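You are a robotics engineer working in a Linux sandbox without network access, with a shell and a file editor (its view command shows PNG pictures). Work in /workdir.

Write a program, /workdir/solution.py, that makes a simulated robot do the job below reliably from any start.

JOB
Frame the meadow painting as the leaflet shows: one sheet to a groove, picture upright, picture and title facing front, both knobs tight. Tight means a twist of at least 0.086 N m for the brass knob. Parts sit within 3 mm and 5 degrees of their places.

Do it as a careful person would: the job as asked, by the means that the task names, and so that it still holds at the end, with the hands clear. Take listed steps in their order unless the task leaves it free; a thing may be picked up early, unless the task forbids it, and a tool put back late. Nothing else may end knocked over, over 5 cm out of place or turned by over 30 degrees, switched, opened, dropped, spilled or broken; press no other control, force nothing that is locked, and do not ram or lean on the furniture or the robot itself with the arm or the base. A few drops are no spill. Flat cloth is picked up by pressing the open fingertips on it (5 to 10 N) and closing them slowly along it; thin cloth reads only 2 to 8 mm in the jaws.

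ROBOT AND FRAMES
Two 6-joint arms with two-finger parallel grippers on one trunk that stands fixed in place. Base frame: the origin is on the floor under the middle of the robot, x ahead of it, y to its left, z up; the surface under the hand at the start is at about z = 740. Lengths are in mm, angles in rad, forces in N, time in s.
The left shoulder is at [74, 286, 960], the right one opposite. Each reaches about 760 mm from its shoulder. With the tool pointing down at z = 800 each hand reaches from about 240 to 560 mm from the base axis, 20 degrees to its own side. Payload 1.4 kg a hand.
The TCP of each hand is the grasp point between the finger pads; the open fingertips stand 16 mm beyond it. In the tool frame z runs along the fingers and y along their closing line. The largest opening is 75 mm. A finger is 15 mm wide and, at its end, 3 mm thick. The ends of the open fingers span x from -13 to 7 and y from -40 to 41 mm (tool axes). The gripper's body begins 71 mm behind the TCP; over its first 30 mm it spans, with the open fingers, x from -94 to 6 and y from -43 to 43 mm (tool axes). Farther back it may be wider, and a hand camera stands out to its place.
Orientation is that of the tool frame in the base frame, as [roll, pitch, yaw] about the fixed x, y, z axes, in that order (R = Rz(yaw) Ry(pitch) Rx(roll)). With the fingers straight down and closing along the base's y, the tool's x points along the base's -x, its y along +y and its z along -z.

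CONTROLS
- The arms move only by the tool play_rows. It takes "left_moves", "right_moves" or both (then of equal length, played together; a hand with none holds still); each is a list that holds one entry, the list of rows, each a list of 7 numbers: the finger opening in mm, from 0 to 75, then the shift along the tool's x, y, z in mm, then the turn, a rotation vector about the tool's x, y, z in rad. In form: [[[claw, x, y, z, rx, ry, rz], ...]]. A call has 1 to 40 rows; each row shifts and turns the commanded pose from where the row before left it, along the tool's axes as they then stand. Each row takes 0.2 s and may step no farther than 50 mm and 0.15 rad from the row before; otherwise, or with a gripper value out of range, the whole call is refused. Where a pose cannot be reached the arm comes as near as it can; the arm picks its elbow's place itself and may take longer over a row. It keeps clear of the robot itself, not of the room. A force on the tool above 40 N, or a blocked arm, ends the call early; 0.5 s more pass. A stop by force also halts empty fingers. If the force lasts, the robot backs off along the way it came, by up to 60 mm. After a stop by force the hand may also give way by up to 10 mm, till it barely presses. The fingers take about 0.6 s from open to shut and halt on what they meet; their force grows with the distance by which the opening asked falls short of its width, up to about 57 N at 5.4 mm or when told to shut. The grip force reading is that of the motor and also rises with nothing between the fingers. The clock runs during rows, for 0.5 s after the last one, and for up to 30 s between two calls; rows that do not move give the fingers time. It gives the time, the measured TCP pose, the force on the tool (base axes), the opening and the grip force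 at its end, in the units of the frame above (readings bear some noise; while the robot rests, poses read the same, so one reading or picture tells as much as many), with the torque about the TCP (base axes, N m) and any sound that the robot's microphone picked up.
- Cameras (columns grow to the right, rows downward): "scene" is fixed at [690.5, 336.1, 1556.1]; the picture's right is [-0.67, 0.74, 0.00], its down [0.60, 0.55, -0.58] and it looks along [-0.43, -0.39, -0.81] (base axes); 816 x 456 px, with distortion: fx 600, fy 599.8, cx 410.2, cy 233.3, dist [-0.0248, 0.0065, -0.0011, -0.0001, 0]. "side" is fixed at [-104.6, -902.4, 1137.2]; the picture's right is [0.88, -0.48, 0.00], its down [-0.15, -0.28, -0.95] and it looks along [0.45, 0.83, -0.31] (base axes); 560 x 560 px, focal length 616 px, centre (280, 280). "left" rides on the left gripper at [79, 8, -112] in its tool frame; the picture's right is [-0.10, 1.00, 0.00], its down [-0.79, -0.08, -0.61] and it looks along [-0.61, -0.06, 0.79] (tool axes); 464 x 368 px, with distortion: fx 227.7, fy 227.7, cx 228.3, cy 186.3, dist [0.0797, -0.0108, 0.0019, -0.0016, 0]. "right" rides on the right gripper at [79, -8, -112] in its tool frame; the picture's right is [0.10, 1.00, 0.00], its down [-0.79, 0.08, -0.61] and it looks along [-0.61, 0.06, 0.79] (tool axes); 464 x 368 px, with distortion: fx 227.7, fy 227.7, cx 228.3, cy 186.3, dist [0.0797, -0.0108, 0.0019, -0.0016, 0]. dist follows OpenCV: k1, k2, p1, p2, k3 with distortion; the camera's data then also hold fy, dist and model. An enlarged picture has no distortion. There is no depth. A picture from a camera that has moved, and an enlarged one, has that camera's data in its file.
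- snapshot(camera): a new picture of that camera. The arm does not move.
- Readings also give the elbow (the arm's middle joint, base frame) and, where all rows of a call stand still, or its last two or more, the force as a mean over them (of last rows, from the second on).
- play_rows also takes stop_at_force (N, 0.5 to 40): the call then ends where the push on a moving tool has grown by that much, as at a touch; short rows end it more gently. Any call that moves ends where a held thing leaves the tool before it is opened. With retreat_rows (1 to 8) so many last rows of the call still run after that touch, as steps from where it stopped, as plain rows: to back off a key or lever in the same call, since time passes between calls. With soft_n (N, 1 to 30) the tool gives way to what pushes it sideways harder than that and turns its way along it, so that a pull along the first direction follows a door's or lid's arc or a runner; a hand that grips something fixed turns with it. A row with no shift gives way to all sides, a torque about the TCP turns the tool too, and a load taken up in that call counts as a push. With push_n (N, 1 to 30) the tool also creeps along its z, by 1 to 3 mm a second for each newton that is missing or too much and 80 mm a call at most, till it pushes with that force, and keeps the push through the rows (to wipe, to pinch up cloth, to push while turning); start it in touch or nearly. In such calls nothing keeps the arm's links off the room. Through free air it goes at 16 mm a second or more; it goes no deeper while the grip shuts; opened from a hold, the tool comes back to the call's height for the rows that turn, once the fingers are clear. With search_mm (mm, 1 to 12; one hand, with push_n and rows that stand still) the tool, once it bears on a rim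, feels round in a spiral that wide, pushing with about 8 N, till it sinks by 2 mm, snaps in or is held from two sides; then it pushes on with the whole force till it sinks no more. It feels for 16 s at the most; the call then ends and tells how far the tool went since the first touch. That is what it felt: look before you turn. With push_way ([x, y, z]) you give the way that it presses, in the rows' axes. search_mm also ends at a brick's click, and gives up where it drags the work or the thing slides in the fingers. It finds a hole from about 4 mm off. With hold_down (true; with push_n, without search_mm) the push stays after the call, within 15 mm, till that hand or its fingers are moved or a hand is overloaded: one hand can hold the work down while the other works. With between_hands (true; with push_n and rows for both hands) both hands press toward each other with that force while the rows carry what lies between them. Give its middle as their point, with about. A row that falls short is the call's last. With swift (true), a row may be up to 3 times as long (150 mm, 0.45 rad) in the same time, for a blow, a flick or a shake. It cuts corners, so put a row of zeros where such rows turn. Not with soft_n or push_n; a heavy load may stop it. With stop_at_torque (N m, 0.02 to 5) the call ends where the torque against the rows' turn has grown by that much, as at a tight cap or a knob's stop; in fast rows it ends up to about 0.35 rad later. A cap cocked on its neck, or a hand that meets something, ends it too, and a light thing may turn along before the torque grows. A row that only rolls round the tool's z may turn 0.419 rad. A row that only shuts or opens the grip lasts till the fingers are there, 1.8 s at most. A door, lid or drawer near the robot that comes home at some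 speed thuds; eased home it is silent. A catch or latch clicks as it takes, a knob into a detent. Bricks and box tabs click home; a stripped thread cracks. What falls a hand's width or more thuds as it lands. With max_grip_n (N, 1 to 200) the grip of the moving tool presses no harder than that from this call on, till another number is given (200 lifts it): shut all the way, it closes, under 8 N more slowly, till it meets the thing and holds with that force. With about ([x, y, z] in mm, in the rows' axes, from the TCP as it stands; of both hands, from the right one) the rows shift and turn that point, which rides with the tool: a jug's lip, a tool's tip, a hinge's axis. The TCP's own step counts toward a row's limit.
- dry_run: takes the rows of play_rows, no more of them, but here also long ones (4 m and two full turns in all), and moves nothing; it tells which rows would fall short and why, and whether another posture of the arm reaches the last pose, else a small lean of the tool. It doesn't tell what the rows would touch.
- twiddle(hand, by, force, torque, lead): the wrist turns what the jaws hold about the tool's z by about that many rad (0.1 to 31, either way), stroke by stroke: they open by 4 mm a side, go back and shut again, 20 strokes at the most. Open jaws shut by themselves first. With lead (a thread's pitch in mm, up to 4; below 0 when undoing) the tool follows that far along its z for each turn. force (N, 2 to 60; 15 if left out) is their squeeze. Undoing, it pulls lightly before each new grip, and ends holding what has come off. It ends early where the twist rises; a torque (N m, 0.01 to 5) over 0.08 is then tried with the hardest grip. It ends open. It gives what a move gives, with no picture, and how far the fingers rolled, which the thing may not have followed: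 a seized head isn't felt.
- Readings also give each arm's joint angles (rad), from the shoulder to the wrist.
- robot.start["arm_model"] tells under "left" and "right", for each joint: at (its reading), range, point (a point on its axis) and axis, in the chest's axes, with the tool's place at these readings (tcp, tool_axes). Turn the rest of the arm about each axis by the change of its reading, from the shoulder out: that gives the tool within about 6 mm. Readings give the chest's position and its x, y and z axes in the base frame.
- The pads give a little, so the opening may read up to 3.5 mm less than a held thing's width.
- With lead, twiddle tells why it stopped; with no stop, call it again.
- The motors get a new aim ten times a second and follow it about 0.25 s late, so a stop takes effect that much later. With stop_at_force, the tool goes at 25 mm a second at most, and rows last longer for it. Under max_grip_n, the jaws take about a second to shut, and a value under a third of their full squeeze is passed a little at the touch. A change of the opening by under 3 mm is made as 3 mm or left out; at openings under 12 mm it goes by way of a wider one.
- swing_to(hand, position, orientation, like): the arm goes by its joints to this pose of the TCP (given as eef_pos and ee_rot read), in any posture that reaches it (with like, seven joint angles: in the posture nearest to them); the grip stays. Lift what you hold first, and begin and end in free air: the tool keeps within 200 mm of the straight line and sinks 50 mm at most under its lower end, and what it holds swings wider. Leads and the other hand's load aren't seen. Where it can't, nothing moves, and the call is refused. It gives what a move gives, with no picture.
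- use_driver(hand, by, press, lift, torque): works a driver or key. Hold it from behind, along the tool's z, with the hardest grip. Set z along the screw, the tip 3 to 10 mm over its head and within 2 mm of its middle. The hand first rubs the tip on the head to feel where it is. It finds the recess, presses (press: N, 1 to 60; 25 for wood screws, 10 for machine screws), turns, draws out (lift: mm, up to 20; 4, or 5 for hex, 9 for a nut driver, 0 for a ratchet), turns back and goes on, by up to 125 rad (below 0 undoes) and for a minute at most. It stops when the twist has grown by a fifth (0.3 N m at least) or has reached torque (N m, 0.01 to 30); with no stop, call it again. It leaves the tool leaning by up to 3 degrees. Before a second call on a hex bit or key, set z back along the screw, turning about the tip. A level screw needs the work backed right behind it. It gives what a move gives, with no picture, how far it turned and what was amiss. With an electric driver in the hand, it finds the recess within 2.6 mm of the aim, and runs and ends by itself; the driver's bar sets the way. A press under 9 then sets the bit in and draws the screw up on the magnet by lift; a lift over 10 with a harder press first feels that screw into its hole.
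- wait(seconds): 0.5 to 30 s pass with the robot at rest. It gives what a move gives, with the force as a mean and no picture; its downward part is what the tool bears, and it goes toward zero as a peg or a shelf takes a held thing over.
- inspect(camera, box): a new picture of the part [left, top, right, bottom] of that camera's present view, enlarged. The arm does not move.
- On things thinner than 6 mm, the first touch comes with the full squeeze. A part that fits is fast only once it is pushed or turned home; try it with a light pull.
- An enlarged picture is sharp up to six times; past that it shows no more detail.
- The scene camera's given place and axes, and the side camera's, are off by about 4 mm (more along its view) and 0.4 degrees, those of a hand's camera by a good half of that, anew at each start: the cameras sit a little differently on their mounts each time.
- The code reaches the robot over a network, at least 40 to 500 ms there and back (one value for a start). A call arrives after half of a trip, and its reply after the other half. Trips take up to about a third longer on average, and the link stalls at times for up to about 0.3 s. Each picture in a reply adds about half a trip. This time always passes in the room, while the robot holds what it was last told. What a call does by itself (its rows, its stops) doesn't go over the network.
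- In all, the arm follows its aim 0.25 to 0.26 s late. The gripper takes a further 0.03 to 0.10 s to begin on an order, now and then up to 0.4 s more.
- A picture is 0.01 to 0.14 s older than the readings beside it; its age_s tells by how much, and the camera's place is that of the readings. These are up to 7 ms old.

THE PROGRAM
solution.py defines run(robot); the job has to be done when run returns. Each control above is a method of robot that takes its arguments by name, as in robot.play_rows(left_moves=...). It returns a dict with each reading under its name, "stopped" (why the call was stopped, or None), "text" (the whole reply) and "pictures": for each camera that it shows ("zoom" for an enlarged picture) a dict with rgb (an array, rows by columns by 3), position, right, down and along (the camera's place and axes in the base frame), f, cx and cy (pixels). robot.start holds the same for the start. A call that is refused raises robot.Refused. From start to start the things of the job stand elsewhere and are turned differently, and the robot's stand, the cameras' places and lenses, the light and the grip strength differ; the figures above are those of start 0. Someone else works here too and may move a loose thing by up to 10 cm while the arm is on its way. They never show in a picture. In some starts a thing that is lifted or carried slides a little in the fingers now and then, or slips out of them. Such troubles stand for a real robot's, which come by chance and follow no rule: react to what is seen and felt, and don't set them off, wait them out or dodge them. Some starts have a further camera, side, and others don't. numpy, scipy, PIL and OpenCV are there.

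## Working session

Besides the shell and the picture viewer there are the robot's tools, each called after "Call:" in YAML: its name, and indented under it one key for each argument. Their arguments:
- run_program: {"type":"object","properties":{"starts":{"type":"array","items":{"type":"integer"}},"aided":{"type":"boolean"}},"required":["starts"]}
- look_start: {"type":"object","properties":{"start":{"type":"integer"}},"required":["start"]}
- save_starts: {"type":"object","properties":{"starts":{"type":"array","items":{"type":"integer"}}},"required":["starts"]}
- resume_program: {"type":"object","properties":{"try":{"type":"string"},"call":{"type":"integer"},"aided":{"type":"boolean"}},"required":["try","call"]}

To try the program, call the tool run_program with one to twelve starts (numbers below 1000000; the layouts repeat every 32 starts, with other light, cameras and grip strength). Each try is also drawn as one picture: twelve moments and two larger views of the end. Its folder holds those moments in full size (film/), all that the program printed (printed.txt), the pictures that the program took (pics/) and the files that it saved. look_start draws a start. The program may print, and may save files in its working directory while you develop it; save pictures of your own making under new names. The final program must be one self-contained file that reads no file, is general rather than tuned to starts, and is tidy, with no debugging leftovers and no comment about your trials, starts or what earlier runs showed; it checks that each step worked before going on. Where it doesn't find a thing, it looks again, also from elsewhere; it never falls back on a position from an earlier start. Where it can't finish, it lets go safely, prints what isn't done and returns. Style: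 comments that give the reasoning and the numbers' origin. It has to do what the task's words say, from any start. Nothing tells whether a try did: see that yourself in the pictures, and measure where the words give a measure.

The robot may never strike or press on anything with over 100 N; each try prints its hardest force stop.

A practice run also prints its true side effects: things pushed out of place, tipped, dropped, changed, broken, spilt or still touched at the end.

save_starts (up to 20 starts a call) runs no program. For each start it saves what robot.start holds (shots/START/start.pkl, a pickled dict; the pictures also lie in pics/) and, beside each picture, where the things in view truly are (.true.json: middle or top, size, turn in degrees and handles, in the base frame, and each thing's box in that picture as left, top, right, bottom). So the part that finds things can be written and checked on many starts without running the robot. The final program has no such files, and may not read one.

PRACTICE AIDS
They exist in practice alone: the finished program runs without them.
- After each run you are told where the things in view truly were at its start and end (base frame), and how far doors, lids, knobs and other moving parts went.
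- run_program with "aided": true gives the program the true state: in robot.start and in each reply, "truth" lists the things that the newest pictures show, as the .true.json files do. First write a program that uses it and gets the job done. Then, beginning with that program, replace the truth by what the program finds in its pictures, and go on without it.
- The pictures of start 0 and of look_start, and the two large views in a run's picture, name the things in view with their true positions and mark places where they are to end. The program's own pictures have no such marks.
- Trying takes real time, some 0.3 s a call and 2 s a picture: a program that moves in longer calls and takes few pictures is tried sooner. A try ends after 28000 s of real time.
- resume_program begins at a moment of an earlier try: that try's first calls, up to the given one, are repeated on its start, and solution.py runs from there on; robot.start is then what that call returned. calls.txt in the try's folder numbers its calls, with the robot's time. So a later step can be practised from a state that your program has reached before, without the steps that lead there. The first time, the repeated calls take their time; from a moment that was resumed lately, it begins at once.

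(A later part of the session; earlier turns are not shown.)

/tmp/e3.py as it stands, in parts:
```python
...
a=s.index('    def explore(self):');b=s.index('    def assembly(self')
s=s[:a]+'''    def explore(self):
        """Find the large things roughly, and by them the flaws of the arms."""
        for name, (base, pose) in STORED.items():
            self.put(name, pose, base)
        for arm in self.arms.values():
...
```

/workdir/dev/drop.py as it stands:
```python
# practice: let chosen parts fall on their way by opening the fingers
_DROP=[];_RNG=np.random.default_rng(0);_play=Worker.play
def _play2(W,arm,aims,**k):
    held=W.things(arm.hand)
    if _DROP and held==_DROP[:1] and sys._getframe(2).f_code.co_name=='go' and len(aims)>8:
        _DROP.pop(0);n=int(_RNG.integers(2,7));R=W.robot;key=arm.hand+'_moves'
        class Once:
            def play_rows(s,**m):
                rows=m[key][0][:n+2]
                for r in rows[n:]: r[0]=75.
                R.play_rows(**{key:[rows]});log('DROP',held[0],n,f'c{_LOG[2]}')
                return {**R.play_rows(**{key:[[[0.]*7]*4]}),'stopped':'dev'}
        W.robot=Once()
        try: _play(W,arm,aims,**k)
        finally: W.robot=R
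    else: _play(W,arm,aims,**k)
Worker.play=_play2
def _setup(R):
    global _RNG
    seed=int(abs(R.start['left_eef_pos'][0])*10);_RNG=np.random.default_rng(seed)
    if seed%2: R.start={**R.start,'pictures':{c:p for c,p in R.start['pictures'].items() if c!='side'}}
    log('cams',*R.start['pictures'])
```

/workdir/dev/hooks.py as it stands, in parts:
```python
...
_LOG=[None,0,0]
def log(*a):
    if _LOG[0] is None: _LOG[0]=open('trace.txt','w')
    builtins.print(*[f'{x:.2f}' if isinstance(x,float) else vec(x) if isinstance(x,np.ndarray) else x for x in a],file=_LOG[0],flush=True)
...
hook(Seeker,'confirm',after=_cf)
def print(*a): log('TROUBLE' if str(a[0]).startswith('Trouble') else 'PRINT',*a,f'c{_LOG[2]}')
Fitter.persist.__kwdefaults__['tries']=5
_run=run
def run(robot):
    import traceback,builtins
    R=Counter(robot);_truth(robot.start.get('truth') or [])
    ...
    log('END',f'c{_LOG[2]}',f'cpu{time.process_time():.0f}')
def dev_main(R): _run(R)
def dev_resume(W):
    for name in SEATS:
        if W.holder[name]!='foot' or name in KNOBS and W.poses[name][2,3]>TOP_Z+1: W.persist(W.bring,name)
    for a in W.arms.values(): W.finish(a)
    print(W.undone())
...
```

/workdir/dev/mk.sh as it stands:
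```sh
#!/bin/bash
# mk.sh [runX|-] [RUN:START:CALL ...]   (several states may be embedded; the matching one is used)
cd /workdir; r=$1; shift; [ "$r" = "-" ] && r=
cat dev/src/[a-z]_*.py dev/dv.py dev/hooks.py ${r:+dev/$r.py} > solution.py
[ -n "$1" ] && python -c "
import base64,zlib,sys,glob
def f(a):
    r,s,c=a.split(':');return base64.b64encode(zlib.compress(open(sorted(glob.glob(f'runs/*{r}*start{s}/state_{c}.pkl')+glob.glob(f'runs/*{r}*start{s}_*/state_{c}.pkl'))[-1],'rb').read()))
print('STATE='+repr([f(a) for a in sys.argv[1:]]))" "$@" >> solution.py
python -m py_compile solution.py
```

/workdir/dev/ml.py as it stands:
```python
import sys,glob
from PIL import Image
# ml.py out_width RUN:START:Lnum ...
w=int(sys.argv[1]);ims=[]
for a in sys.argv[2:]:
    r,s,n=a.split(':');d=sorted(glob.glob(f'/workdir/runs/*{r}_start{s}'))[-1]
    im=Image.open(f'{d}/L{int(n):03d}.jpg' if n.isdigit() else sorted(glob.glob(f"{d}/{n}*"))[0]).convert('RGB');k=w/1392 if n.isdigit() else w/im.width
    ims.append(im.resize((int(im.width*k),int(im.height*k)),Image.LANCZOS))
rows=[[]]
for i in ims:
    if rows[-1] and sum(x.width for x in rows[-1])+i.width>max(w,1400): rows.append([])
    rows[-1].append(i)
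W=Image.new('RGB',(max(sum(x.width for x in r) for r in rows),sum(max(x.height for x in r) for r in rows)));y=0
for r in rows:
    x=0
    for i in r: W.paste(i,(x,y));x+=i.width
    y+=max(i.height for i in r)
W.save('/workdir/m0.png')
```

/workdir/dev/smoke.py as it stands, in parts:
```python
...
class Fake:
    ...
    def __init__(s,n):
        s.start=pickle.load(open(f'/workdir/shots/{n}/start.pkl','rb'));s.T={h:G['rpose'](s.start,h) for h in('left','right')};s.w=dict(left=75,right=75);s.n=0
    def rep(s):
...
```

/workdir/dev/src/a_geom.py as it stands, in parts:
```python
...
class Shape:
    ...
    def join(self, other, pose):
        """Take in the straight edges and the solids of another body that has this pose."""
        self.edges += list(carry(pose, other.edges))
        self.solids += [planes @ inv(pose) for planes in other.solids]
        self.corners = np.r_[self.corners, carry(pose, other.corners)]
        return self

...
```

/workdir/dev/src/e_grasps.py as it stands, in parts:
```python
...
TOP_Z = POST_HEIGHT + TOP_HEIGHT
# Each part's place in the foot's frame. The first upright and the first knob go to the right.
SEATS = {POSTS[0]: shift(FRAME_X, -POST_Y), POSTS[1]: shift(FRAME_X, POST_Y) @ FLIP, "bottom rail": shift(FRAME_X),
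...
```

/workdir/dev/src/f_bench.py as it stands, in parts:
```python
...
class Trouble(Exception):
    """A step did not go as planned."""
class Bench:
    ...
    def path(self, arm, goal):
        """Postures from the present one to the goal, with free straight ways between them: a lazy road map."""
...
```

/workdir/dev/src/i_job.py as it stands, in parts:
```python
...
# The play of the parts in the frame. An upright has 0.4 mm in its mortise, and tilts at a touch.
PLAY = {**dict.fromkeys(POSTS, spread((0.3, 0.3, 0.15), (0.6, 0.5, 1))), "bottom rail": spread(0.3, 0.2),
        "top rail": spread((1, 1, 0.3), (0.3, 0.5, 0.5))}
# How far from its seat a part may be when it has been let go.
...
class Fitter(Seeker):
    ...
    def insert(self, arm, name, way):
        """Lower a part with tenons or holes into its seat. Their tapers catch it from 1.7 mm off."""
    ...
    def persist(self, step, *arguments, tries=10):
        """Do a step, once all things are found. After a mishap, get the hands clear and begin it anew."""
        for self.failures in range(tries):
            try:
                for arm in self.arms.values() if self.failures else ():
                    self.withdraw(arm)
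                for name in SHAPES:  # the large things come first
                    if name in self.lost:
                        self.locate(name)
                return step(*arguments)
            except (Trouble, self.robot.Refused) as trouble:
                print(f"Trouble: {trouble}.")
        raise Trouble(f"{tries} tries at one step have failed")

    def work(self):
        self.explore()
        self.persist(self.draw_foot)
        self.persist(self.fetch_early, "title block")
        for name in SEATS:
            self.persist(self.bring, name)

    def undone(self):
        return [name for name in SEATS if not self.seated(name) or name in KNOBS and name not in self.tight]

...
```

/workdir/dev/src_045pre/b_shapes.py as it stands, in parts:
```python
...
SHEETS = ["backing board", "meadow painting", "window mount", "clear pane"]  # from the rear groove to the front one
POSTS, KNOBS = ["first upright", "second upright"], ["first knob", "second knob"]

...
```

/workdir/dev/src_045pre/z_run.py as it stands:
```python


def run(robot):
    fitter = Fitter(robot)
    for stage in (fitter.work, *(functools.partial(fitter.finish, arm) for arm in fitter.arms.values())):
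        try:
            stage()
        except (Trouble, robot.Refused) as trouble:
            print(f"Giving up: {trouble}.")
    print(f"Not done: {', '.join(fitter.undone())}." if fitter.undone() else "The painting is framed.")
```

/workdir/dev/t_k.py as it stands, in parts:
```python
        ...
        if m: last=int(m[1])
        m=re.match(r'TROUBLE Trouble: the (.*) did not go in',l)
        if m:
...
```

```bash
cd /workdir && . dev/env && python - <<'E'
import sys,pickle
sys.path.insert(0,'dev');from sub import sub
sub('i_job.py','''            except (Trouble, self.robot.Refused) as trouble:
                print(f"Trouble: {trouble}.")
        raise Trouble(f"{tries}''','''            except (Trouble, self.robot.Refused, ValueError) as trouble:  # the last is numpy's, where nothing fits
                print(f"Trouble: {trouble}.")
        raise Trouble(f"{tries}''')
open('dev/src/z_run.py','w').write('''

def succeeds(step, *arguments):
    """Whatever goes wrong in a step, the hands still have to let go afterwards."""
    try:
        step(*arguments)
    except Exception as trouble:
        print(f"Stopped: {trouble}.")
        return False
    return True


def run(robot):
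    fitter = Fitter(robot)
    succeeds(fitter.work)
    for arm in fitter.arms.values():
        if not any(succeeds(fitter.finish, arm) for _ in range(3)):
            print(f"The {arm.hand} hand is not clear.")
    print(f"Not done: {', '.join(fitter.undone())}." if fitter.undone() else "The painting is framed.")
''')
h=open('dev/hooks.py').read()
h=h.replace("def print(*a): log('TROUBLE' if str(a[0]).startswith('Trouble') else 'PRINT',*a,f'c{_LOG[2]}')","""def print(*a):
    log('TROUBLE' if str(a[0]).startswith(('Trouble','Stopped')) else 'PRINT',*a,f'c{_LOG[2]}')
    import traceback
    if sys.exc_info()[0] not in(None,Trouble): log('FAILED',*traceback.format_exc().split('\\n')[-12:])""")
open('dev/hooks.py','w').write(h)
plan={10:None,7:None,15:None,34:'top rail',37:'first knob',45:'second upright',40:'bottom rail',41:'title block'}
tab={round(pickle.load(open(f'shots/{n}/start.pkl','rb'))['left_eef_pos'][0],0):p for n,p in plan.items()}
print(tab)
open('dev/drop2.py','w').write(open('dev/drop.py').read()+f'''
def dev_main(R):
    _setup(R);tab={tab!r};x=min(tab,key=lambda x:abs(x-R.start['left_eef_pos'][0]))
    _DROP[:]=[tab[x]] if tab[x] else [];log('plan',*_DROP);_run(R)
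''')
E
dev/mk.sh drop2 && timeout 300 python dev/smoke.py 3 6 2>&1 | tail -3 | cut -c1-300
```

```text
PRINT Not done: first upright, second upright, bottom rail, backing board, meadow painting, window mount, clear pane, top rail, first knob, second knob, title block. c13
END c13 cpu6
Traceback (most recent call last):
  File "<stdin>", line 35, in <module>
FileNotFoundError: [Errno 2] No such file or directory: 'shots/34/start.pkl'
cat: dev/drop2.py: No such file or directory
```

```bash
cd /workdir && . dev/env && ls shots | sort -n | tr '\n' ' '; python - <<'E'
import pickle,glob
for n in sorted(int(d.split('/')[-1]) for d in glob.glob('shots/*') if d.split('/')[-1].isdigit()):
    print(n,round(pickle.load(open(f'shots/{n}/start.pkl','rb'))['left_eef_pos'][0],1),end='; ')
E
```

```text
0 1 2 3 4 5 6 7 8 9 10 11 12 13 14 15 16 17 18 19 0 269.6; 1 349.5; 2 297.1; 3 301.2; 4 318.6; 5 291.4; 6 264.8; 7 294.8; 8 335.5; 9 286.9; 10 282.9; 11 312.4; 12 272.6; 13 304.0; 14 269.9; 15 265.4; 16 320.5; 17 309.8; 18 373.9; 19 254.5; 
```

```bash
cd /workdir && . dev/env && cp dev/drop.py dev/drop2.py && cat >> dev/drop2.py <<'E'
def dev_main(R):
    _setup(R);x=R.start['left_eef_pos'][0]
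    if min(abs(x-v) for v in(282.9,294.8,265.4))>0.25: _DROP[:]=[str(_RNG.choice([*POSTS,'top rail','top rail',KNOBS[0],'bottom rail','title block']))]
    log('plan',*_DROP);_run(R)
E
dev/mk.sh drop2 && timeout 300 python dev/smoke.py 3 6 2>&1 | tail -3 | cut -c1-300
```

```text
PRINT Not done: first upright, second upright, bottom rail, backing board, meadow painting, window mount, clear pane, top rail, first knob, second knob, title block. c13
END c13 cpu6
```

Call:
run_program:
  starts: [10,7,15,34,37,45,40,49]
  aided: true

```text
start 10: the program ran to its end; ended at 2062 s after 924 calls; force stops 0; side effects: none; picture: runs/045_start10/film.png
truly, at the start (base frame, mm): frame foot middle [453.0, -22.0, 751.0], turned -83.0 degrees; frame upright middle [463.0, -199.0, 845.0], turned -81.0 degrees; frame upright middle [473.0, -268.0, 845.0], turned -81.0 degrees; bottom rail middle [277.0, -312.0, 754.0], turned 61.0 degrees; top rail middle [365.0, -349.0, 771.0], turned -81.0 degrees; title block middle [267.0, -69.0, 752.0], turned -97.0 degrees; clear pane middle [372.0, 308.0, 823.0], turned -72.0 degrees; window mount middle [410.0, 173.0, 823.0], turned -72.0 degrees; meadow painting middle [469.0, 338.0, 823.0], turned -72.0 degrees; backing board middle [511.0, 205.0, 823.0], turned -72.0 degrees; brass knob middle [338.0, -201.0, 772.0], turned -81.0 degrees; brass knob middle [345.0, -246.0, 772.0], turned -81.0 degrees; frame parts board middle [415.0, -296.0, 750.0], turned -81.0 degrees; sheet rack middle [439.0, 255.0, 755.0], turned -72.0 degrees; frame leaflet middle [690.0, -69.0, 873.0], turned -95.0 degrees
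truly, at the end (base frame, mm): frame foot middle [446.0, -21.0, 751.0], turned -88.0 degrees; frame upright middle [462.0, -82.0, 847.0], turned -89.0 degrees; frame upright middle [458.0, 40.0, 847.0], turned 91.0 degrees; bottom rail middle [459.0, -21.0, 767.0], turned -88.0 degrees; top rail middle [460.0, -21.0, 929.0], turned 93.0 degrees; title block middle [416.0, -22.0, 766.0], turned -88.0 degrees; clear pane middle [451.0, -21.0, 850.0], turned -88.0 degrees; window mount middle [457.0, -21.0, 850.0], turned -88.0 degrees; meadow painting middle [463.0, -21.0, 850.0], turned -88.0 degrees; backing board middle [469.0, -21.0, 850.0], turned -88.0 degrees; brass knob middle [462.0, -84.0, 950.0], turned -98.0 degrees; brass knob middle [458.0, 43.0, 950.0], turned -177.0 degrees; frame parts board middle [415.0, -296.0, 750.0], turned -81.0 degrees; sheet rack middle [438.0, 255.0, 755.0], turned -72.0 degrees

start 7: the program ran to its end; ended at 2046 s after 939 calls; force stops 0; side effects: none; picture: runs/045_start7/film.png
truly, at the start (base frame, mm): frame foot middle [382.0, -61.0, 751.0], turned -83.0 degrees; frame upright middle [403.0, -249.0, 845.0], turned -88.0 degrees; frame upright middle [405.0, -319.0, 845.0], turned -88.0 degrees; bottom rail middle [245.0, -129.0, 755.0], turned -25.0 degrees; top rail middle [287.0, -386.0, 771.0], turned -88.0 degrees; title block middle [248.0, 7.0, 752.0], turned -161.0 degrees; clear pane middle [339.0, 291.0, 823.0], turned -89.0 degrees; window mount middle [338.0, 151.0, 823.0], turned -89.0 degrees; meadow painting middle [441.0, 293.0, 823.0], turned -89.0 degrees; backing board middle [444.0, 153.0, 823.0], turned -89.0 degrees; brass knob middle [279.0, -236.0, 772.0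], turned -88.0 degrees; brass knob middle [280.0, -281.0, 772.0], turned -88.0 degrees; frame parts board middle [344.0, -339.0, 750.0], turned -88.0 degrees; sheet rack middle [389.0, 222.0, 755.0], turned -89.0 degrees; frame leaflet middle [630.0, -11.0, 873.0], turned -90.0 degrees
truly, at the end (base frame, mm): frame foot middle [438.0, -57.0, 751.0], turned -92.0 degrees; frame upright middle [450.0, -118.0, 847.0], turned -93.0 degrees; frame upright middle [454.0, 3.0, 847.0], turned 87.0 degrees; bottom rail middle [452.0, -58.0, 767.0], turned -92.0 degrees; top rail middle [451.0, -58.0, 929.0], turned 88.0 degrees; title block middle [408.0, -56.0, 766.0], turned -93.0 degrees; clear pane middle [443.0, -58.0, 850.0], turned -92.0 degrees; window mount middle [449.0, -58.0, 850.0], turned -92.0 degrees; meadow painting middle [455.0, -58.0, 850.0], turned -92.0 degrees; backing board middle [462.0, -59.0, 850.0], turned -92.0 degrees; brass knob middle [450.0, -121.0, 950.0], turned -105.0 degrees; brass knob middle [454.0, 5.0, 950.0], turned 128.0 degrees; frame parts board middle [344.0, -339.0, 750.0], turned -88.0 degrees; sheet rack middle [387.0, 222.0, 755.0], turned -89.0 degrees

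start 15: the program ran to its end; ended at 1557 s after 686 calls; force stops 0; side effects: none; picture: runs/045_start15/film.png
truly, at the start (base frame, mm): frame foot middle [445.0, -140.0, 751.0], turned -90.0 degrees; frame upright middle [505.0, -336.0, 845.0], turned -102.0 degrees; frame upright middle [490.0, -404.0, 845.0], turned -102.0 degrees; bottom rail middle [337.0, -230.0, 759.0], turned 117.0 degrees; top rail middle [359.0, -441.0, 771.0], turned -102.0 degrees; title block middle [282.0, -53.0, 752.0], turned 73.0 degrees; clear pane middle [378.0, 185.0, 823.0], turned -78.0 degrees; window mount middle [404.0, 48.0, 823.0], turned -78.0 degrees; meadow painting middle [478.0, 207.0, 823.0], turned -78.0 degrees; backing board middle [508.0, 70.0, 823.0], turned -78.0 degrees; brass knob middle [387.0, -293.0, 772.0], turned -102.0 degrees; brass knob middle [377.0, -337.0, 772.0], turned -102.0 degrees; sheet rack middle [441.0, 127.0, 755.0], turned -78.0 degrees; frame parts board middle [426.0, -409.0, 750.0], turned -102.0 degrees; frame leaflet middle [690.0, -144.0, 873.0], turned -85.0 degrees
truly, at the end (base frame, mm): frame foot middle [445.0, -140.0, 751.0], turned -90.0 degrees; frame upright middle [459.0, -201.0, 846.0], turned -90.0 degrees; frame upright middle [459.0, -79.0, 846.0], turned 90.0 degrees; bottom rail middle [459.0, -140.0, 767.0], turned -90.0 degrees; top rail middle [460.0, -105.0, 946.0], turned -90.0 degrees; title block middle [282.0, -53.0, 752.0], turned 73.0 degrees; clear pane middle [450.0, -139.0, 850.0], turned -90.0 degrees; window mount middle [456.0, -139.0, 850.0], turned -90.0 degrees; meadow painting middle [462.0, -139.0, 850.0], turned -90.0 degrees; backing board middle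 [468.0, -139.0, 850.0], turned -90.0 degrees; brass knob middle [387.0, -293.0, 772.0], turned -102.0 degrees; brass knob middle [377.0, -337.0, 772.0], turned -102.0 degrees; frame parts board middle [426.0, -408.0, 750.0], turned -102.0 degrees; sheet rack middle [439.0, 127.0, 755.0], turned -78.0 degrees

start 34: the program ran to its end; ended at 3108 s after 1272 calls; force stops 0; side effects: frame title on the floor; picture: runs/045_start34/film.png
truly, at the start (base frame, mm): frame foot middle [491.0, -113.0, 751.0], turned -81.0 degrees; frame upright middle [503.0, -297.0, 845.0], turned -89.0 degrees; frame upright middle [504.0, -367.0, 845.0], turned -89.0 degrees; bottom rail middle [592.0, -189.0, 755.0], turned -83.0 degrees; top rail middle [385.0, -432.0, 771.0], turned -89.0 degrees; title block middle [309.0, -135.0, 752.0], turned -70.0 degrees; clear pane middle [428.0, 235.0, 823.0], turned -78.0 degrees; window mount middle [452.0, 98.0, 823.0], turned -78.0 degrees; meadow painting middle [528.0, 256.0, 823.0], turned -78.0 degrees; backing board middle [556.0, 119.0, 823.0], turned -78.0 degrees; brass knob middle [378.0, -282.0, 772.0], turned -89.0 degrees; brass knob middle [379.0, -327.0, 772.0], turned -89.0 degrees; sheet rack middle [490.0, 177.0, 755.0], turned -78.0 degrees; frame parts board middle [442.0, -386.0, 750.0], turned -89.0 degrees
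truly, at the end (base frame, mm): frame foot middle [418.0, -98.0, 751.0], turned -92.0 degrees; frame upright middle [430.0, -159.0, 847.0], turned -93.0 degrees; frame upright middle [434.0, -37.0, 847.0], turned 87.0 degrees; bottom rail middle [432.0, -98.0, 767.0], turned -92.0 degrees; top rail middle [432.0, -98.0, 929.0], turned -92.0 degrees; title block middle [448.0, 156.0, 6.0], turned 115.0 degrees; clear pane middle [423.0, -98.0, 850.0], turned -91.0 degrees; window mount middle [429.0, -98.0, 850.0], turned -91.0 degrees; meadow painting middle [435.0, -99.0, 850.0], turned -91.0 degrees; backing board middle [441.0, -99.0, 850.0], turned -91.0 degrees; brass knob middle [431.0, -162.0, 950.0], turned -24.0 degrees; brass knob middle [434.0, -34.0, 950.0], turned 19.0 degrees; frame parts board middle [442.0, -386.0, 750.0], turned -89.0 degrees; sheet rack middle [489.0, 177.0, 755.0], turned -78.0 degrees

start 37: the program ran to its end; ended at 3348 s after 1427 calls; force stops 0; side effects: none; picture: runs/045_start37/film.png
truly, at the start (base frame, mm): frame foot middle [504.0, 16.0, 751.0], turned -102.0 degrees; frame upright middle [547.0, -207.0, 845.0], turned -100.0 degrees; frame upright middle [535.0, -276.0, 845.0], turned -100.0 degrees; bottom rail middle [364.0, -113.0, 755.0], turned 172.0 degrees; top rail middle [406.0, -317.0, 771.0], turned -100.0 degrees; title block middle [343.0, -44.0, 752.0], turned -10.0 degrees; clear pane middle [422.0, 351.0, 823.0], turned -93.0 degrees; window mount middle [411.0, 211.0, 823.0], turned -93.0 degrees; meadow painting middle [524.0, 346.0, 823.0], turned -93.0 degrees; backing board middle [517.0, 206.0, 823.0], turned -93.0 degrees; brass knob middle [428.0, -169.0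, 772.0], turned -100.0 degrees; brass knob middle [420.0, -213.0, 772.0], turned -100.0 degrees; frame parts board middle [471.0, -283.0, 750.0], turned -100.0 degrees; sheet rack middle [467.0, 279.0, 755.0], turned -93.0 degrees
truly, at the end (base frame, mm): frame foot middle [448.0, 23.0, 751.0], turned -90.0 degrees; frame upright middle [461.0, -37.0, 846.0], turned -92.0 degrees; frame upright middle [462.0, 84.0, 847.0], turned 88.0 degrees; bottom rail middle [462.0, 23.0, 767.0], turned -91.0 degrees; top rail middle [461.0, 23.0, 929.0], turned -90.0 degrees; title block middle [418.0, 24.0, 766.0], turned -91.0 degrees; clear pane middle [452.0, 23.0, 850.0], turned -90.0 degrees; window mount middle [459.0, 23.0, 850.0], turned -90.0 degrees; meadow painting middle [465.0, 23.0, 850.0], turned -90.0 degrees; backing board middle [471.0, 22.0, 850.0], turned -90.0 degrees; brass knob middle [461.0, -40.0, 950.0], turned 158.0 degrees; brass knob middle [462.0, 86.0, 950.0], turned -94.0 degrees; sheet rack middle [469.0, 279.0, 755.0], turned -93.0 degrees; frame parts board middle [471.0, -283.0, 750.0], turned -100.0 degrees

start 45: the program ran to its end; ended at 2212 s after 983 calls; force stops 0; side effects: none; picture: runs/045_start45/film.png
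truly, at the start (base frame, mm): frame foot middle [447.0, -17.0, 751.0], turned -81.0 degrees; frame upright middle [467.0, -235.0, 845.0], turned -88.0 degrees; frame upright middle [469.0, -305.0, 845.0], turned -88.0 degrees; bottom rail middle [528.0, -451.0, 754.0], turned -114.0 degrees; top rail middle [350.0, -371.0, 771.0], turned -88.0 degrees; title block middle [294.0, -136.0, 752.0], turned 170.0 degrees; clear pane middle [391.0, 327.0, 823.0], turned -96.0 degrees; window mount middle [372.0, 188.0, 823.0], turned -96.0 degrees; meadow painting middle [492.0, 316.0, 823.0], turned -96.0 degrees; backing board middle [477.0, 177.0, 823.0], turned -96.0 degrees; brass knob middle [342.0, -221.0, 772.0], turned -88.0 degrees; brass knob middle [344.0, -266.0, 772.0], turned -88.0 degrees; sheet rack middle [432.0, 252.0, 755.0], turned -96.0 degrees; frame parts board middle [407.0, -324.0, 750.0], turned -88.0 degrees; frame leaflet middle [675.0, -40.0, 873.0], turned -88.0 degrees
truly, at the end (base frame, mm): frame foot middle [433.0, -19.0, 751.0], turned -91.0 degrees; frame upright middle [446.0, -80.0, 846.0], turned -92.0 degrees; frame upright middle [448.0, 41.0, 846.0], turned 88.0 degrees; bottom rail middle [447.0, -20.0, 767.0], turned 88.0 degrees; top rail middle [447.0, -19.0, 929.0], turned 89.0 degrees; title block middle [403.0, -19.0, 766.0], turned -92.0 degrees; clear pane middle [438.0, -20.0, 850.0], turned -91.0 degrees; window mount middle [444.0, -20.0, 850.0], turned -91.0 degrees; meadow painting middle [450.0, -20.0, 850.0], turned -91.0 degrees; backing board middle [457.0, -21.0, 850.0], turned -91.0 degrees; brass knob middle [446.0, -83.0, 950.0], turned -101.0 degrees; brass knob middle [448.0, 44.0, 950.0], turned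 -2.0 degrees; frame parts board middle [407.0, -324.0, 750.0], turned -88.0 degrees; sheet rack middle [431.0, 252.0, 755.0], turned -96.0 degrees

start 40: the program ran to its end; ended at 2191 s after 889 calls; force stops 0; side effects: none; picture: runs/045_start40/film.png
truly, at the start (base frame, mm): frame foot middle [442.0, 3.0, 751.0], turned -101.0 degrees; frame upright middle [477.0, -182.0, 845.0], turned -90.0 degrees; frame upright middle [477.0, -252.0, 845.0], turned -90.0 degrees; bottom rail middle [553.0, -301.0, 755.0], turned -71.0 degrees; top rail middle [357.0, -315.0, 771.0], turned -90.0 degrees; title block middle [270.0, -220.0, 752.0], turned -23.0 degrees; clear pane middle [380.0, 339.0, 823.0], turned -88.0 degrees; window mount middle [381.0, 199.0, 823.0], turned -88.0 degrees; meadow painting middle [482.0, 343.0, 823.0], turned -88.0 degrees; backing board middle [488.0, 203.0, 823.0], turned -88.0 degrees; brass knob middle [353.0, -165.0, 772.0], turned -90.0 degrees; brass knob middle [353.0, -210.0, 772.0], turned -90.0 degrees; sheet rack middle [432.0, 271.0, 755.0], turned -88.0 degrees; frame parts board middle [415.0, -270.0, 750.0], turned -90.0 degrees
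truly, at the end (base frame, mm): frame foot middle [443.0, 4.0, 751.0], turned -101.0 degrees; frame upright middle [444.0, -59.0, 847.0], turned -101.0 degrees; frame upright middle [469.0, 61.0, 846.0], turned 78.0 degrees; bottom rail middle [457.0, 1.0, 767.0], turned 79.0 degrees; top rail middle [457.0, 2.0, 929.0], turned 78.0 degrees; title block middle [269.0, -221.0, 752.0], turned -19.0 degrees; clear pane middle [447.0, 2.0, 850.0], turned -102.0 degrees; window mount middle [454.0, 2.0, 850.0], turned -102.0 degrees; meadow painting middle [460.0, 1.0, 850.0], turned -102.0 degrees; backing board middle [465.0, -1.0, 850.0], turned -102.0 degrees; brass knob middle [171.0, -63.0, 55.0], turned -40.0 degrees; brass knob middle [353.0, -210.0, 772.0], turned -90.0 degrees; sheet rack middle [430.0, 270.0, 755.0], turned -88.0 degrees; frame parts board middle [415.0, -270.0, 750.0], turned -90.0 degrees

start 49: the program ran to its end; ended at 2621 s after 1215 calls; force stops 0; side effects: none; picture: runs/045_start49/film.png
truly, at the start (base frame, mm): frame foot middle [419.0, 53.0, 751.0], turned -94.0 degrees; frame upright middle [462.0, -150.0, 845.0], turned -96.0 degrees; frame upright middle [455.0, -220.0, 845.0], turned -96.0 degrees; bottom rail middle [478.0, -398.0, 754.0], turned -151.0 degrees; top rail middle [329.0, -270.0, 771.0], turned -96.0 degrees; title block middle [273.0, -64.0, 752.0], turned 179.0 degrees; clear pane middle [373.0, 398.0, 823.0], turned -76.0 degrees; window mount middle [404.0, 261.0, 823.0], turned -76.0 degrees; meadow painting middle [472.0, 423.0, 823.0], turned -76.0 degrees; backing board middle [507.0, 288.0, 823.0], turned -76.0 degrees; brass knob middle [341.0, -120.0, 772.0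], turned -96.0 degrees; brass knob middle [336.0, -165.0, 772.0], turned -96.0 degrees; frame parts board middle [391.0, -231.0, 750.0], turned -96.0 degrees; sheet rack middle [438.0, 342.0, 755.0], turned -76.0 degrees; frame leaflet middle [691.0, 41.0, 873.0], turned -91.0 degrees
truly, at the end (base frame, mm): frame foot middle [396.0, 35.0, 751.0], turned -72.0 degrees; frame upright middle [429.0, -19.0, 846.0], turned -73.0 degrees; frame upright middle [390.0, 97.0, 846.0], turned 107.0 degrees; bottom rail middle [410.0, 39.0, 767.0], turned -72.0 degrees; top rail middle [409.0, 39.0, 929.0], turned -71.0 degrees; title block middle [368.0, 25.0, 766.0], turned -72.0 degrees; clear pane middle [401.0, 36.0, 850.0], turned -71.0 degrees; window mount middle [407.0, 38.0, 850.0], turned -71.0 degrees; meadow painting middle [413.0, 40.0, 850.0], turned -71.0 degrees; backing board middle [419.0, 41.0, 850.0], turned -71.0 degrees; brass knob middle [430.0, -22.0, 950.0], turned -163.0 degrees; brass knob middle [390.0, 100.0, 950.0], turned -86.0 degrees; sheet rack middle [437.0, 342.0, 755.0], turned -76.0 degrees; frame parts board middle [391.0, -231.0, 750.0], turned -96.0 degrees
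```

```bash
cd /workdir; for d in runs/045_start*; do echo "== ${d##*_}: $(grep -E '^plan|^cams|DROP|FAILED|MOVED|REFOUND|STOP|TROUBLE|PRINT' $d/trace.txt | cut -c1-110 | sed 's/TROUBLE Trouble: //' | tr '\n' ';' | cut -c1-1100)"; done
```

```text
== start10: cams scene right left;plan;  MOVED frame foot [445.0 -21.0 752.0] -88.00 1 c163;the bottom rail is not where it should be. c288;the second knob did not go in. c707;PRINT The painting is framed. c924;
== start15: cams scene right left side;plan;  STOP stopped in row 8 (right hand): the held thing left the tool; the commanded pose is now the measured one;the top rail slipped out of the right hand. c451;the top rail is not where it should be. c478;  REFOUND top rail [0.1 3.8 19.0] [ 457. -141.  972.] h-1 lean19 truth ([456.0, -65.0, 948.0], 0.0, 20);the top rail is not where it should be. c508;  REFOUND top rail [-0.1 -17.9 17.2] [ 460. -125.  964.] h-0 lean3 truth ([458.0, -70.0, 962.0], 0.0, 1);the top rail does not sit right. c559;the top rail is nowhere to be seen. c682;TROUBLE Stopped: 5 tries at one step have failed. c682;PRINT Not done: top rail, first knob, second knob, title block. c686;
== start34: cams scene right left side;plan title block;  MOVED frame foot [417.0 -98.0 751.0] -91.00 0 c127;DROP title block 6 c815;the title block slipped out of the left hand. c816;the title block is nowhere to be seen. c928;the title block is nowhere to be seen. c1036;the title block is nowhere to be seen. c1152;the title block is nowhere to be seen. c1268;TROUBLE Stopped: 5 tries at one step have failed. c1268;PRINT Not done: title block. c1272;
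== start37: cams scene right left;plan first knob;the bottom rail is nowhere to be seen. c135;the title block is nowhere to be seen. c228;the title block is nowhere to be seen. c322;the title block is nowhere to be seen. c431;  MOVED frame foot [447.0 23.0 751.0] -90.00 0 c503;the first upright did not go in. c542;the clear pane does not stay in its place. c912;DROP first knob 6 c966;the first knob slipped out of the right hand. c967;PRINT The painting is framed. c1427;
== start40: cams scene right left;plan first knob;DROP first knob 3 c525;the first knob slipped out of the right hand. c526;the first knob is nowhere to be seen. c627;the first knob is nowhere to be seen. c732;the first knob is nowhere to be seen. c841;the first knob is not where it should be. c885;TROUBLE Stopped: 5 tries at one step have failed. c885;PRINT Not done: first knob, second knob, title block. c889;
== start45: cams scene right left;plan top rail;  MOVED frame foot [433.0 -19.0 751.0] -90.00 0 c119;the first upright did not go in. c153;DROP top rail 5 c502;the top rail slipped out of the right hand. c503;PRINT The painting is framed. c983;
== start49: cams scene right left;plan top rail;the title block is nowhere to be seen. c148;  MOVED frame foot [427.0 56.0 752.0] -91.00 1 c234;  MOVED frame foot [427.0 55.0 759.0] -91.00 5 c484;the meadow painting is not where it should be. c486;  MOVED frame foot [397.0 34.0 751.0] -71.00 0 c515;the foot is not where it should be. c530;DROP top rail 3 c662;the top rail slipped out of the right hand. c663;  STOP stopped in row 2 (right hand): the held thing left the tool; the commanded pose is now the measured one;the right hand was stopped: stopped in row 2 (right hand): the held thing left the tool; the ;  STOP stopped in row 2 (right hand): the held thing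 left the tool; the commanded pose is now the measured one;the right hand was stopped: stopped in row 2 (right hand): the held thing left the tool; the ;PRINT The painting is framed. c1215;
== start7: cams scene right left side;plan;  MOVED frame foot [438.0 -57.0 753.0] -91.00 1 c140;the right hand cannot reach there. c675;PRINT The painting is framed. c939;
```

```bash
cd /workdir && awk '/STATE top rail/{f=1} f' runs/045_start15/trace.txt | grep -v -E "suspects|settle|park" | cut -c1-190 | head -90
```

```text
STATE top rail call 441 cpu147
take right top rail tool[0 -1 21 -116 -116 -21] c441
  L053 ri top:129/0.98 board:112/0.97 top[0 0.1 0 0 0 0]
  width 31.10 of 32.00 54.80 [-1.0 0 0.3 0 0.2 0]
fit_part right top rail c449
  STOP stopped in row 8 (right hand): the held thing left the tool; the commanded pose is now the measured one
TROUBLE Trouble: the top rail slipped out of the right hand. c451
withdraw left c451
retreat left c451
withdraw right c452
retreat right c452
locate top rail c453
  confirm top rail True [442.0 -444.0 761.0 0 0 -19.0] -> [ 442. -446.  771.] h-20 lean0 truth ([443.0, -441.0, 771.0], -19.0, 0) None c461
  L054 ri+ri top:248/0.96 top[0 -1.8 -0.2 -0.1 0 -0.4]
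    least 0.91 at [442.0 -445.0 771.0] True
  confirm top rail True [476.0 -416.0 756.0 0 -90 0] -> [ 442. -446.  771.] h-20 lean0 truth ([443.0, -441.0, 771.0], -19.0, 0) None c461
  L055 ri+ri top:279/0.99 top[-0.2 -1.8 0 0.1 0 0.3]
    least 0.98 at [443.0 -444.0 771.0] True
STATE top rail call 461 cpu157
take right top rail tool[0 -1 21 -116 -116 -21] c461
  L056 ri top:83/0.58 top[-28.3 4.1 6.4 -2.0 -9.7 -6.7]
  width 31.10 of 32.00 55.10 [-3.3 0 1.8 0 -1.2 0]
fit_part right top rail c469
  L057 sc+si+le top:224/0.48 foot:145/1.00 u1:203/0.94 u2:161/0.64 bottom:105/0.91 top[0 -2.0 -4.1 -6.9 0.2 -0.1] foot[0.7 0.1 0 0 0 -0.2]
  L058 sc+si+le+le top:265/0.39 foot:145/1.00 u1:294/0.95 u2:185/0.56 bottom:105/0.91 top[0 1.8 -4.5 -7.3 0.3 -0.1] foot[0.6 0.2 0 0 0 -0.1]
  L059 sc+si+le+le+le top:303/0.37 foot:150/1.00 u1:390/0.93 u2:233/0.53 bottom:139/0.87 top[0.1 -2.7 -3.7 -7.7 0 -0.1] foot[0.6 0.2 0 0 0 -0.1]
TROUBLE Trouble: the top rail is not where it should be. c478
withdraw left c478
retreat left c478
withdraw right c479
retreat right c479
locate top rail c480
  REFOUND top rail [0.1 3.8 19.0] [ 457. -141.  972.] h-1 lean19 truth ([456.0, -65.0, 948.0], 0.0, 20)
STATE top rail call 485 cpu169
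fit_part right top rail c485
  L060 le+sc+le top:243/0.64 foot:70/1.00 u1:233/0.95 u2:205/0.84 bottom:69/0.91 top[0.2 10.3 1.0 -0.4 0.2 0.6] foot[0.3 -1.3 0 0 0 -0.1]
  L061 le+sc+le+le top:312/0.64 foot:70/1.00 u1:291/0.96 u2:273/0.84 bottom:68/0.89 top[0.2 10.5 1.1 -0.4 0.3 0.6] foot[0.5 -0.9 0 0 0 -0.1]
  L062 le+sc+le+le+le top:425/0.64 foot:68/0.96 u1:356/0.95 u2:313/0.84 bottom:67/0.88 top[0.5 10.3 1.2 -0.3 -0.2 0.4] foot[1.3 -0.6 0 0 0 -0.2]
    at top [-1.6 12.7 39.7 -1.3 0 0.5] err[1.6 -63.5 1.7] tilt1/2 c494
insert right top rail  c494
  L063 le+sc+le top:245/0.58 foot:10/1.00 u1:228/0.96 u2:172/0.78 top[0 0.5 0 -0.4 0 -0.3] foot[0.3 0.3 0 0 0 0]
  L064 le+sc+le+le top:318/0.59 foot:10/1.00 u1:292/0.94 u2:246/0.78 top[0 0.3 0 -0.4 0.1 -0.3] foot[0.4 0.5 0 0 0 0.1]
  L065 le+sc+le+le+le top:426/0.57 foot:33/1.00 u1:373/0.93 u2:303/0.72 bottom:45/0.69 top[-0.1 0.6 0 -0.4 0.2 -0.3] foot[0.3 0.6 0 0 0 0.1]
TROUBLE Trouble: the top rail is not where it should be. c508
withdraw left c508
retreat left c508
withdraw right c509
retreat right c509
locate top rail c510
  REFOUND top rail [-0.1 -17.9 17.2] [ 460. -125.  964.] h-0 lean3 truth ([458.0, -70.0, 962.0], 0.0, 1)
STATE top rail call 515 cpu186
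fit_part right top rail c515
  L066 le+sc+le top:312/0.64 foot:40/0.60 u1:219/0.92 u2:154/0.66 bottom:51/1.00 top[0.3 11.5 0.9 1.5 0.9 -0.1] foot[0.1 0.9 0 0 0 0.1]
  L067 le+sc+le+le top:409/0.66 foot:43/0.64 u1:278/0.93 u2:221/0.70 bottom:51/0.98 top[0.4 11.5 0.8 1.6 0.9 -0.1] foot[0.5 1.2 0 0 0 0.2]
  L068 le+sc+le+le+le top:487/0.65 foot:44/0.64 u1:289/0.89 u2:280/0.73 bottom:50/0.96 top[0.4 9.9 0.9 1.7 0.8 -0.1] foot[0.9 1.3 0 0 0 0.2]
    at top [-0.9 5.0 36.9 0.9 0.9 0] err[1.5 -43.7 -0.1] tilt1/1 c524
insert right top rail  c524
  L069 le+sc+le top:361/0.75 foot:11/1.00 u1:169/0.98 u2:187/0.86 bottom:1/1.00 top[0.1 14.1 -0.5 -0.1 -0.5 -0.1] foot[0.8 -2.0 0 0 0 0.1]
  L070 le+sc+le+le top:404/0.64 foot:16/1.00 u1:231/0.94 u2:232/0.72 bottom:63/0.86 top[-0.1 0.9 -0.5 -0.1 0 0] foot[-0.2 -0.2 0 0 0 0.2]
  L071 le+sc+le+le+le top:582/0.67 foot:16/1.00 u1:295/0.97 u2:278/0.74 bottom:62/0.85 top[-0.1 7.5 -0.5 -0.1 -0.3 -0.1] foot[-0.1 -1.2 0 0 0 0.4]
    at top [0.9 11.1 29.6 -0.6 -0.2 -0.4] err[0.2 -32.9 0.6] tilt1/1 c535
  L072 le+sc+si+le top:303/0.58 foot:134/0.97 u1:218/0.96 u2:221/0.71 bottom:107/0.88 top[-0.1 -0.6 -0.1 -0.1 0 0] foot[-0.6 0.4 0 0 0 -0.2]
  L073 le+sc+si+le+le top:408/0.62 foot:132/0.96 u1:281/0.95 u2:309/0.79 bottom:123/0.90 top[-0.1 -0.3 -0.1 -0.2 0 0] foot[-0.7 0.5 0 0 0 -0.2]
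  L074 le+sc+si+le+le+le top:511/0.63 foot:132/0.96 u1:358/0.96 u2:391/0.80 bottom:122/0.90 top[-0.1 0.9 0 -0.1 0.1 0] foot[-0.7 0.4 0 0 0 -0.2]
    at top [-0.5 0.5 30.2 -0.5 0.3 0.1] err[0.7 -32.7 0.2] tilt1/1 c549
  above 25.48
  above 25.48
  above 25.48
  above 9.68
wiggle right top rail  2 c551
  above 4.29
  above 4.29
let_go right top rail foot 14 c553
  L075 sc+ri+le+si top:403/0.65 foot:123/0.99 u1:190/0.99 u2:237/0.75 bottom:72/0.96 top[0.5 0.3 11.0 9.8 -0.2 0] foot[-0.1 1.9 0 0 0 -0.2]
    sits top [0.7 0.8 11.0 9.8 -0.2 0] err[-0.2 -36.6 -6.2] tilt10/10 c559
TROUBLE Trouble: the top rail does not sit right. c559
withdraw left c559
retreat left c559
withdraw right c560
retreat right c560
locate top rail c561
  confirm top rail False [462.0 -142.0 930 10 0 -1.0] -> [ 462. -144.  940.] h-1 lean10 truth ([460.0, -105.0, 946.0], 0.0, 10) None c565
  L076 ri+ri top:241/0.74 top[0.4 -4.8 0.2 -0.2 0 0.1]
    least 0.39 at [461.0 -136.0 943.0] True
  slab [2.5 -4.2 0 0 0 -0.7] foot-truth [2.9 -2.3 0]
  confirm top rail False [491.0 -17.0 810 31.0 25.0 107.0] -> [496. -16. 819.] h108 lean35 truth ([460.0, -105.0, 946.0], 0.0, 10) None c579
  L077 ri+ri top:359/0.81 top[0.4 0.5 4.8 -0.5 -0.7 0.2]
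    least 0.13 at [523.0 -34.0 793.0] True
  confirm top rail False [467.0 -17.0 756.0 76.0 -65.0 76.0] -> [496. -16. 819.] h108 lean35 truth ([460.0, -105.0, 946.0], 0.0, 10) None c579
  L078 ri+ri top:208/0.82 top[0.8 -1.2 0 0 -0.4 0.4]
```

```bash
cd /workdir && . dev/env && python dev/ml.py 800 045:15:56 045:15:57 045:15:76 && ls runs/045_start15 | head -8; grep -n "" runs/045_start15/calls.txt | sed -n 450,468p | cut -c1-200
```

```text
L001.jpg
L001.pkl
L002.jpg
L002.pkl
L003.jpg
L003.pkl
L004.jpg
L004.pkl
450:450 945.7 s play_rows
451:451 948.9 s play_rows
452:452 950.5 s play_rows
453:453 951.9 s play_rows
454:454 957.2 s play_rows
455:455 957.5 s inspect
456:456 961.9 s play_rows
457:457 962.2 s inspect
458:458 968.5 s play_rows
459:459 968.8 s inspect
460:460 972.5 s play_rows
461:461 972.8 s inspect
462:462 977.5 s play_rows
463:463 980.1 s play_rows
464:464 980.4 s inspect
465:465 984.6 s play_rows
466:466 987.2 s play_rows
467:467 988.6 s play_rows
468:468 990.0 s play_rows
```

View /workdir/m0.png

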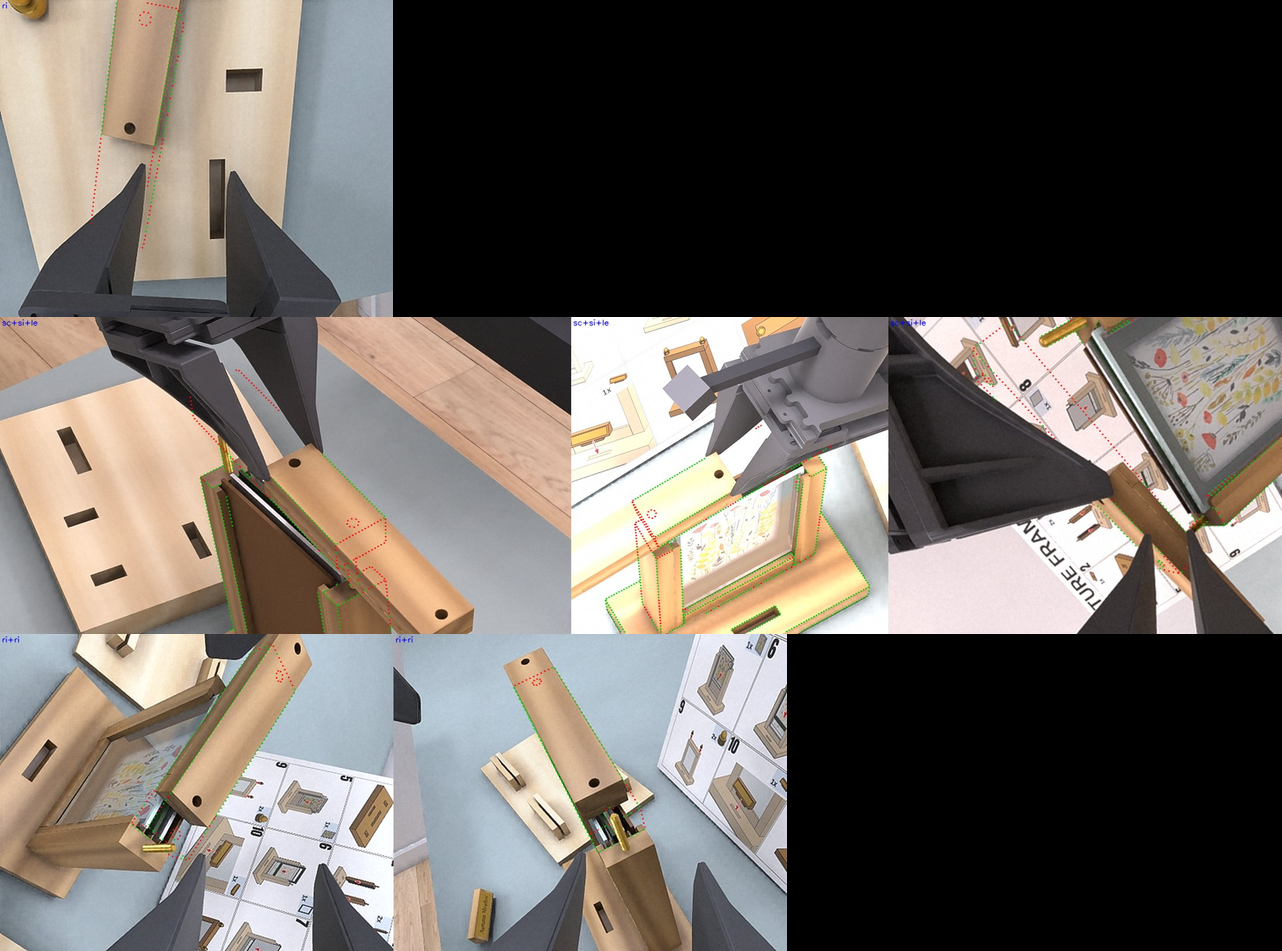

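```bash
cd /workdir && for d in runs/03[0-9]_start* runs/04[0-35]_start*; do [ -f $d/trace.txt ] || continue; x=$(grep -B1 -E "slipped out|REFOUND" $d/trace.txt | grep -E "slipped out|REFOUND|DROP" | cut -c1-75 | sed 's/TROUBLE Trouble: //;s/slipped out of the/SLIP/' | tr '\n' ';' | cut -c1-330); [ -n "$x" ] && echo "${d##*/}: $x"; done; ls -d runs/03[0-9]_start* runs/04[0-35]_start* | wc -l; grep -v -E "settle|park" runs/045_start49/trace.txt | awk '/STATE meadow/{f=1} f' | cut -c1-200 | head -42
```

```text
043_start15: the first upright SLIP right hand. c131;
043_start7: the top rail SLIP right hand. c458;the top rail SLIP left hand. c475;
045_start15: the top rail SLIP right hand. c451;  REFOUND top rail [0.1 3.8 19.0] [ 457. -141.  972.] h-1 lean19 truth ([45;  REFOUND top rail [-0.1 -17.9 17.2] [ 460. -125.  964.] h-0 lean3 truth ([;
045_start34: the title block SLIP left hand. c816;
045_start37: DROP first knob 6 c966;the first knob SLIP right hand. c967;
045_start40: the first knob SLIP right hand. c526;
045_start45: DROP top rail 5 c502;the top rail SLIP right hand. c503;
045_start49: DROP top rail 3 c662;the top rail SLIP right hand. c663;
50
STATE meadow painting call 429 cpu184
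take left meadow painting tool[0 44 150 127 127 0] c429
  L049 le rack:260/0.72 rack[0.1 -1.7 0 0 0 -0.1]
  width 1.20 of 2.00 55.90 [0.3 0 1.3 0 0.1 0]
hand_over left meadow painting tool[0 -51 143 -77 77 64]  c437
  L050 le+ri meadow:85/0.73 meadow[0.4 1.0 -0.1 0.2 0 0.5]
  width 1.20 of 2.00 56.30 [-0.4 0 0 0 0.1 0]
fit_part right meadow painting c448
  L051 le+sc+le meadow:318/0.76 foot:80/0.99 u1:304/0.98 u2:176/0.77 bottom:31/1.00 meadow[-0.1 1.0 -1.0 -0.5 -0.2 0.4] foot[1.1 -0.3 0 0 0 0]
    at meadow [-34.7 1.5 155.0 -0.6 0.2 0.4] err[-1.3 1.2 0] tilt1/1 c453
thread right meadow painting   112.00 c453
  L052 le+sc meadow:270/0.79 foot:79/1.00 u1:253/0.97 u2:199/0.76 bottom:48/0.94 meadow[0.4 -0.9 0.2 -0.2 -0.1 -0.1] foot[-0.4 0.5 0 0 0 0]
    at meadow [1.9 -3.4 154.1 -5.2 0 -0.1] err[-2.1 1.1 0.8] tilt5/5 c461
  L053 le+sc meadow:273/0.78 foot:78/1.00 u1:258/0.98 u2:200/0.75 bottom:49/0.96 meadow[0.1 -0.2 -0.2 0 0 0] foot[-0.2 0.1 0 0 0 0]
    at meadow [1.2 -2.2 151.6 -5.3 0.1 -0.1] err[-1.8 1.3 0.3] tilt5/5 c465
  lag -0.08 [-0.2 1.4 -0.1] [1.7, 0.1, 1.3]
  L054 le+sc meadow:278/0.79 foot:85/0.98 u1:259/0.97 u2:217/0.78 bottom:61/0.97 meadow[-0.1 0.5 0 0.1 0 0] foot[0.1 0.1 0 0 0 0]
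    at meadow [-0.6 1.5 141.4 -5.0 0.1 -0.3] err[-1.4 1.3 0.2] tilt5/5 c474
  lag -0.34 [0.2 0.4 -0.3] [0.6, 0.2, 1.1]
  L055 le+sc meadow:247/0.78 foot:99/0.98 u1:249/0.97 u2:230/0.82 bottom:77/0.99 meadow[-0.2 0.9 -0.2 0.1 0 0.2] foot[0.1 0 0 0 0 0]
    at meadow [-0.3 2.1 119.4 -1.5 0.3 0] err[-1.9 0.8 0.4] tilt1/2 c481
let_go right meadow painting foot 14 c482
  MOVED frame foot [427.0 55.0 759.0] -91.00 5 c484
  L056 sc+le meadow:92/0.45 foot:129/0.76 u1:165/0.50 u2:283/0.81 bottom:71/0.91 meadow[1.9 2.0 2.8 3.7 1.3 -1.2] foot[-0.4 -2.6 0 0 0 0.9]
TROUBLE Trouble: the meadow painting is not where it should be. c486
withdraw left c486
retreat left c486
withdraw right c487
retreat right c487
locate meadow painting c488
  confirm meadow painting True [524.0 43.0 877.0 5.0 -138.0 -6.0] -> [451.  58. 853.] h-2 lean1 truth ([444.0, 57.0, 850.0], -1.0, 0) foot c496
  L057 le+le meadow:255/0.77 meadow[5.1 0.1 2.7 -1.3 -0.4 5.5]
    least 0.23 at [451.0 58.0 852.0] True
  confirm meadow painting True [447.0 54.0 776.0 0 0 -1.0] -> [451.  58. 853.] h-2 lean1 truth ([444.0, 57.0, 850.0], -1.0, 0) foot c496
  L058 le+le meadow:66/0.84 meadow[0.3 -0.4 -1.9 -3.1 -2.0 0.6]
    least 0.63 at [475.0 47.0 823.0] True
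STATE meadow painting call 496 cpu202
press meadow painting c496
  above 2.67
  L059 le foot:14/1.00 u1:45/0.60 u2:61/0.78 foot[-1.8 -2.6 0 0 0 -0.5]
retreat left c502
  L060 sc+le meadow:256/0.72 foot:159/0.91 u1:178/0.61 u2:306/0.97 bottom:184/0.93 meadow[-0.2 1.1 1.0 -0.7 0 0] foot[0.2 0.6 0 0 0 0.3]
```

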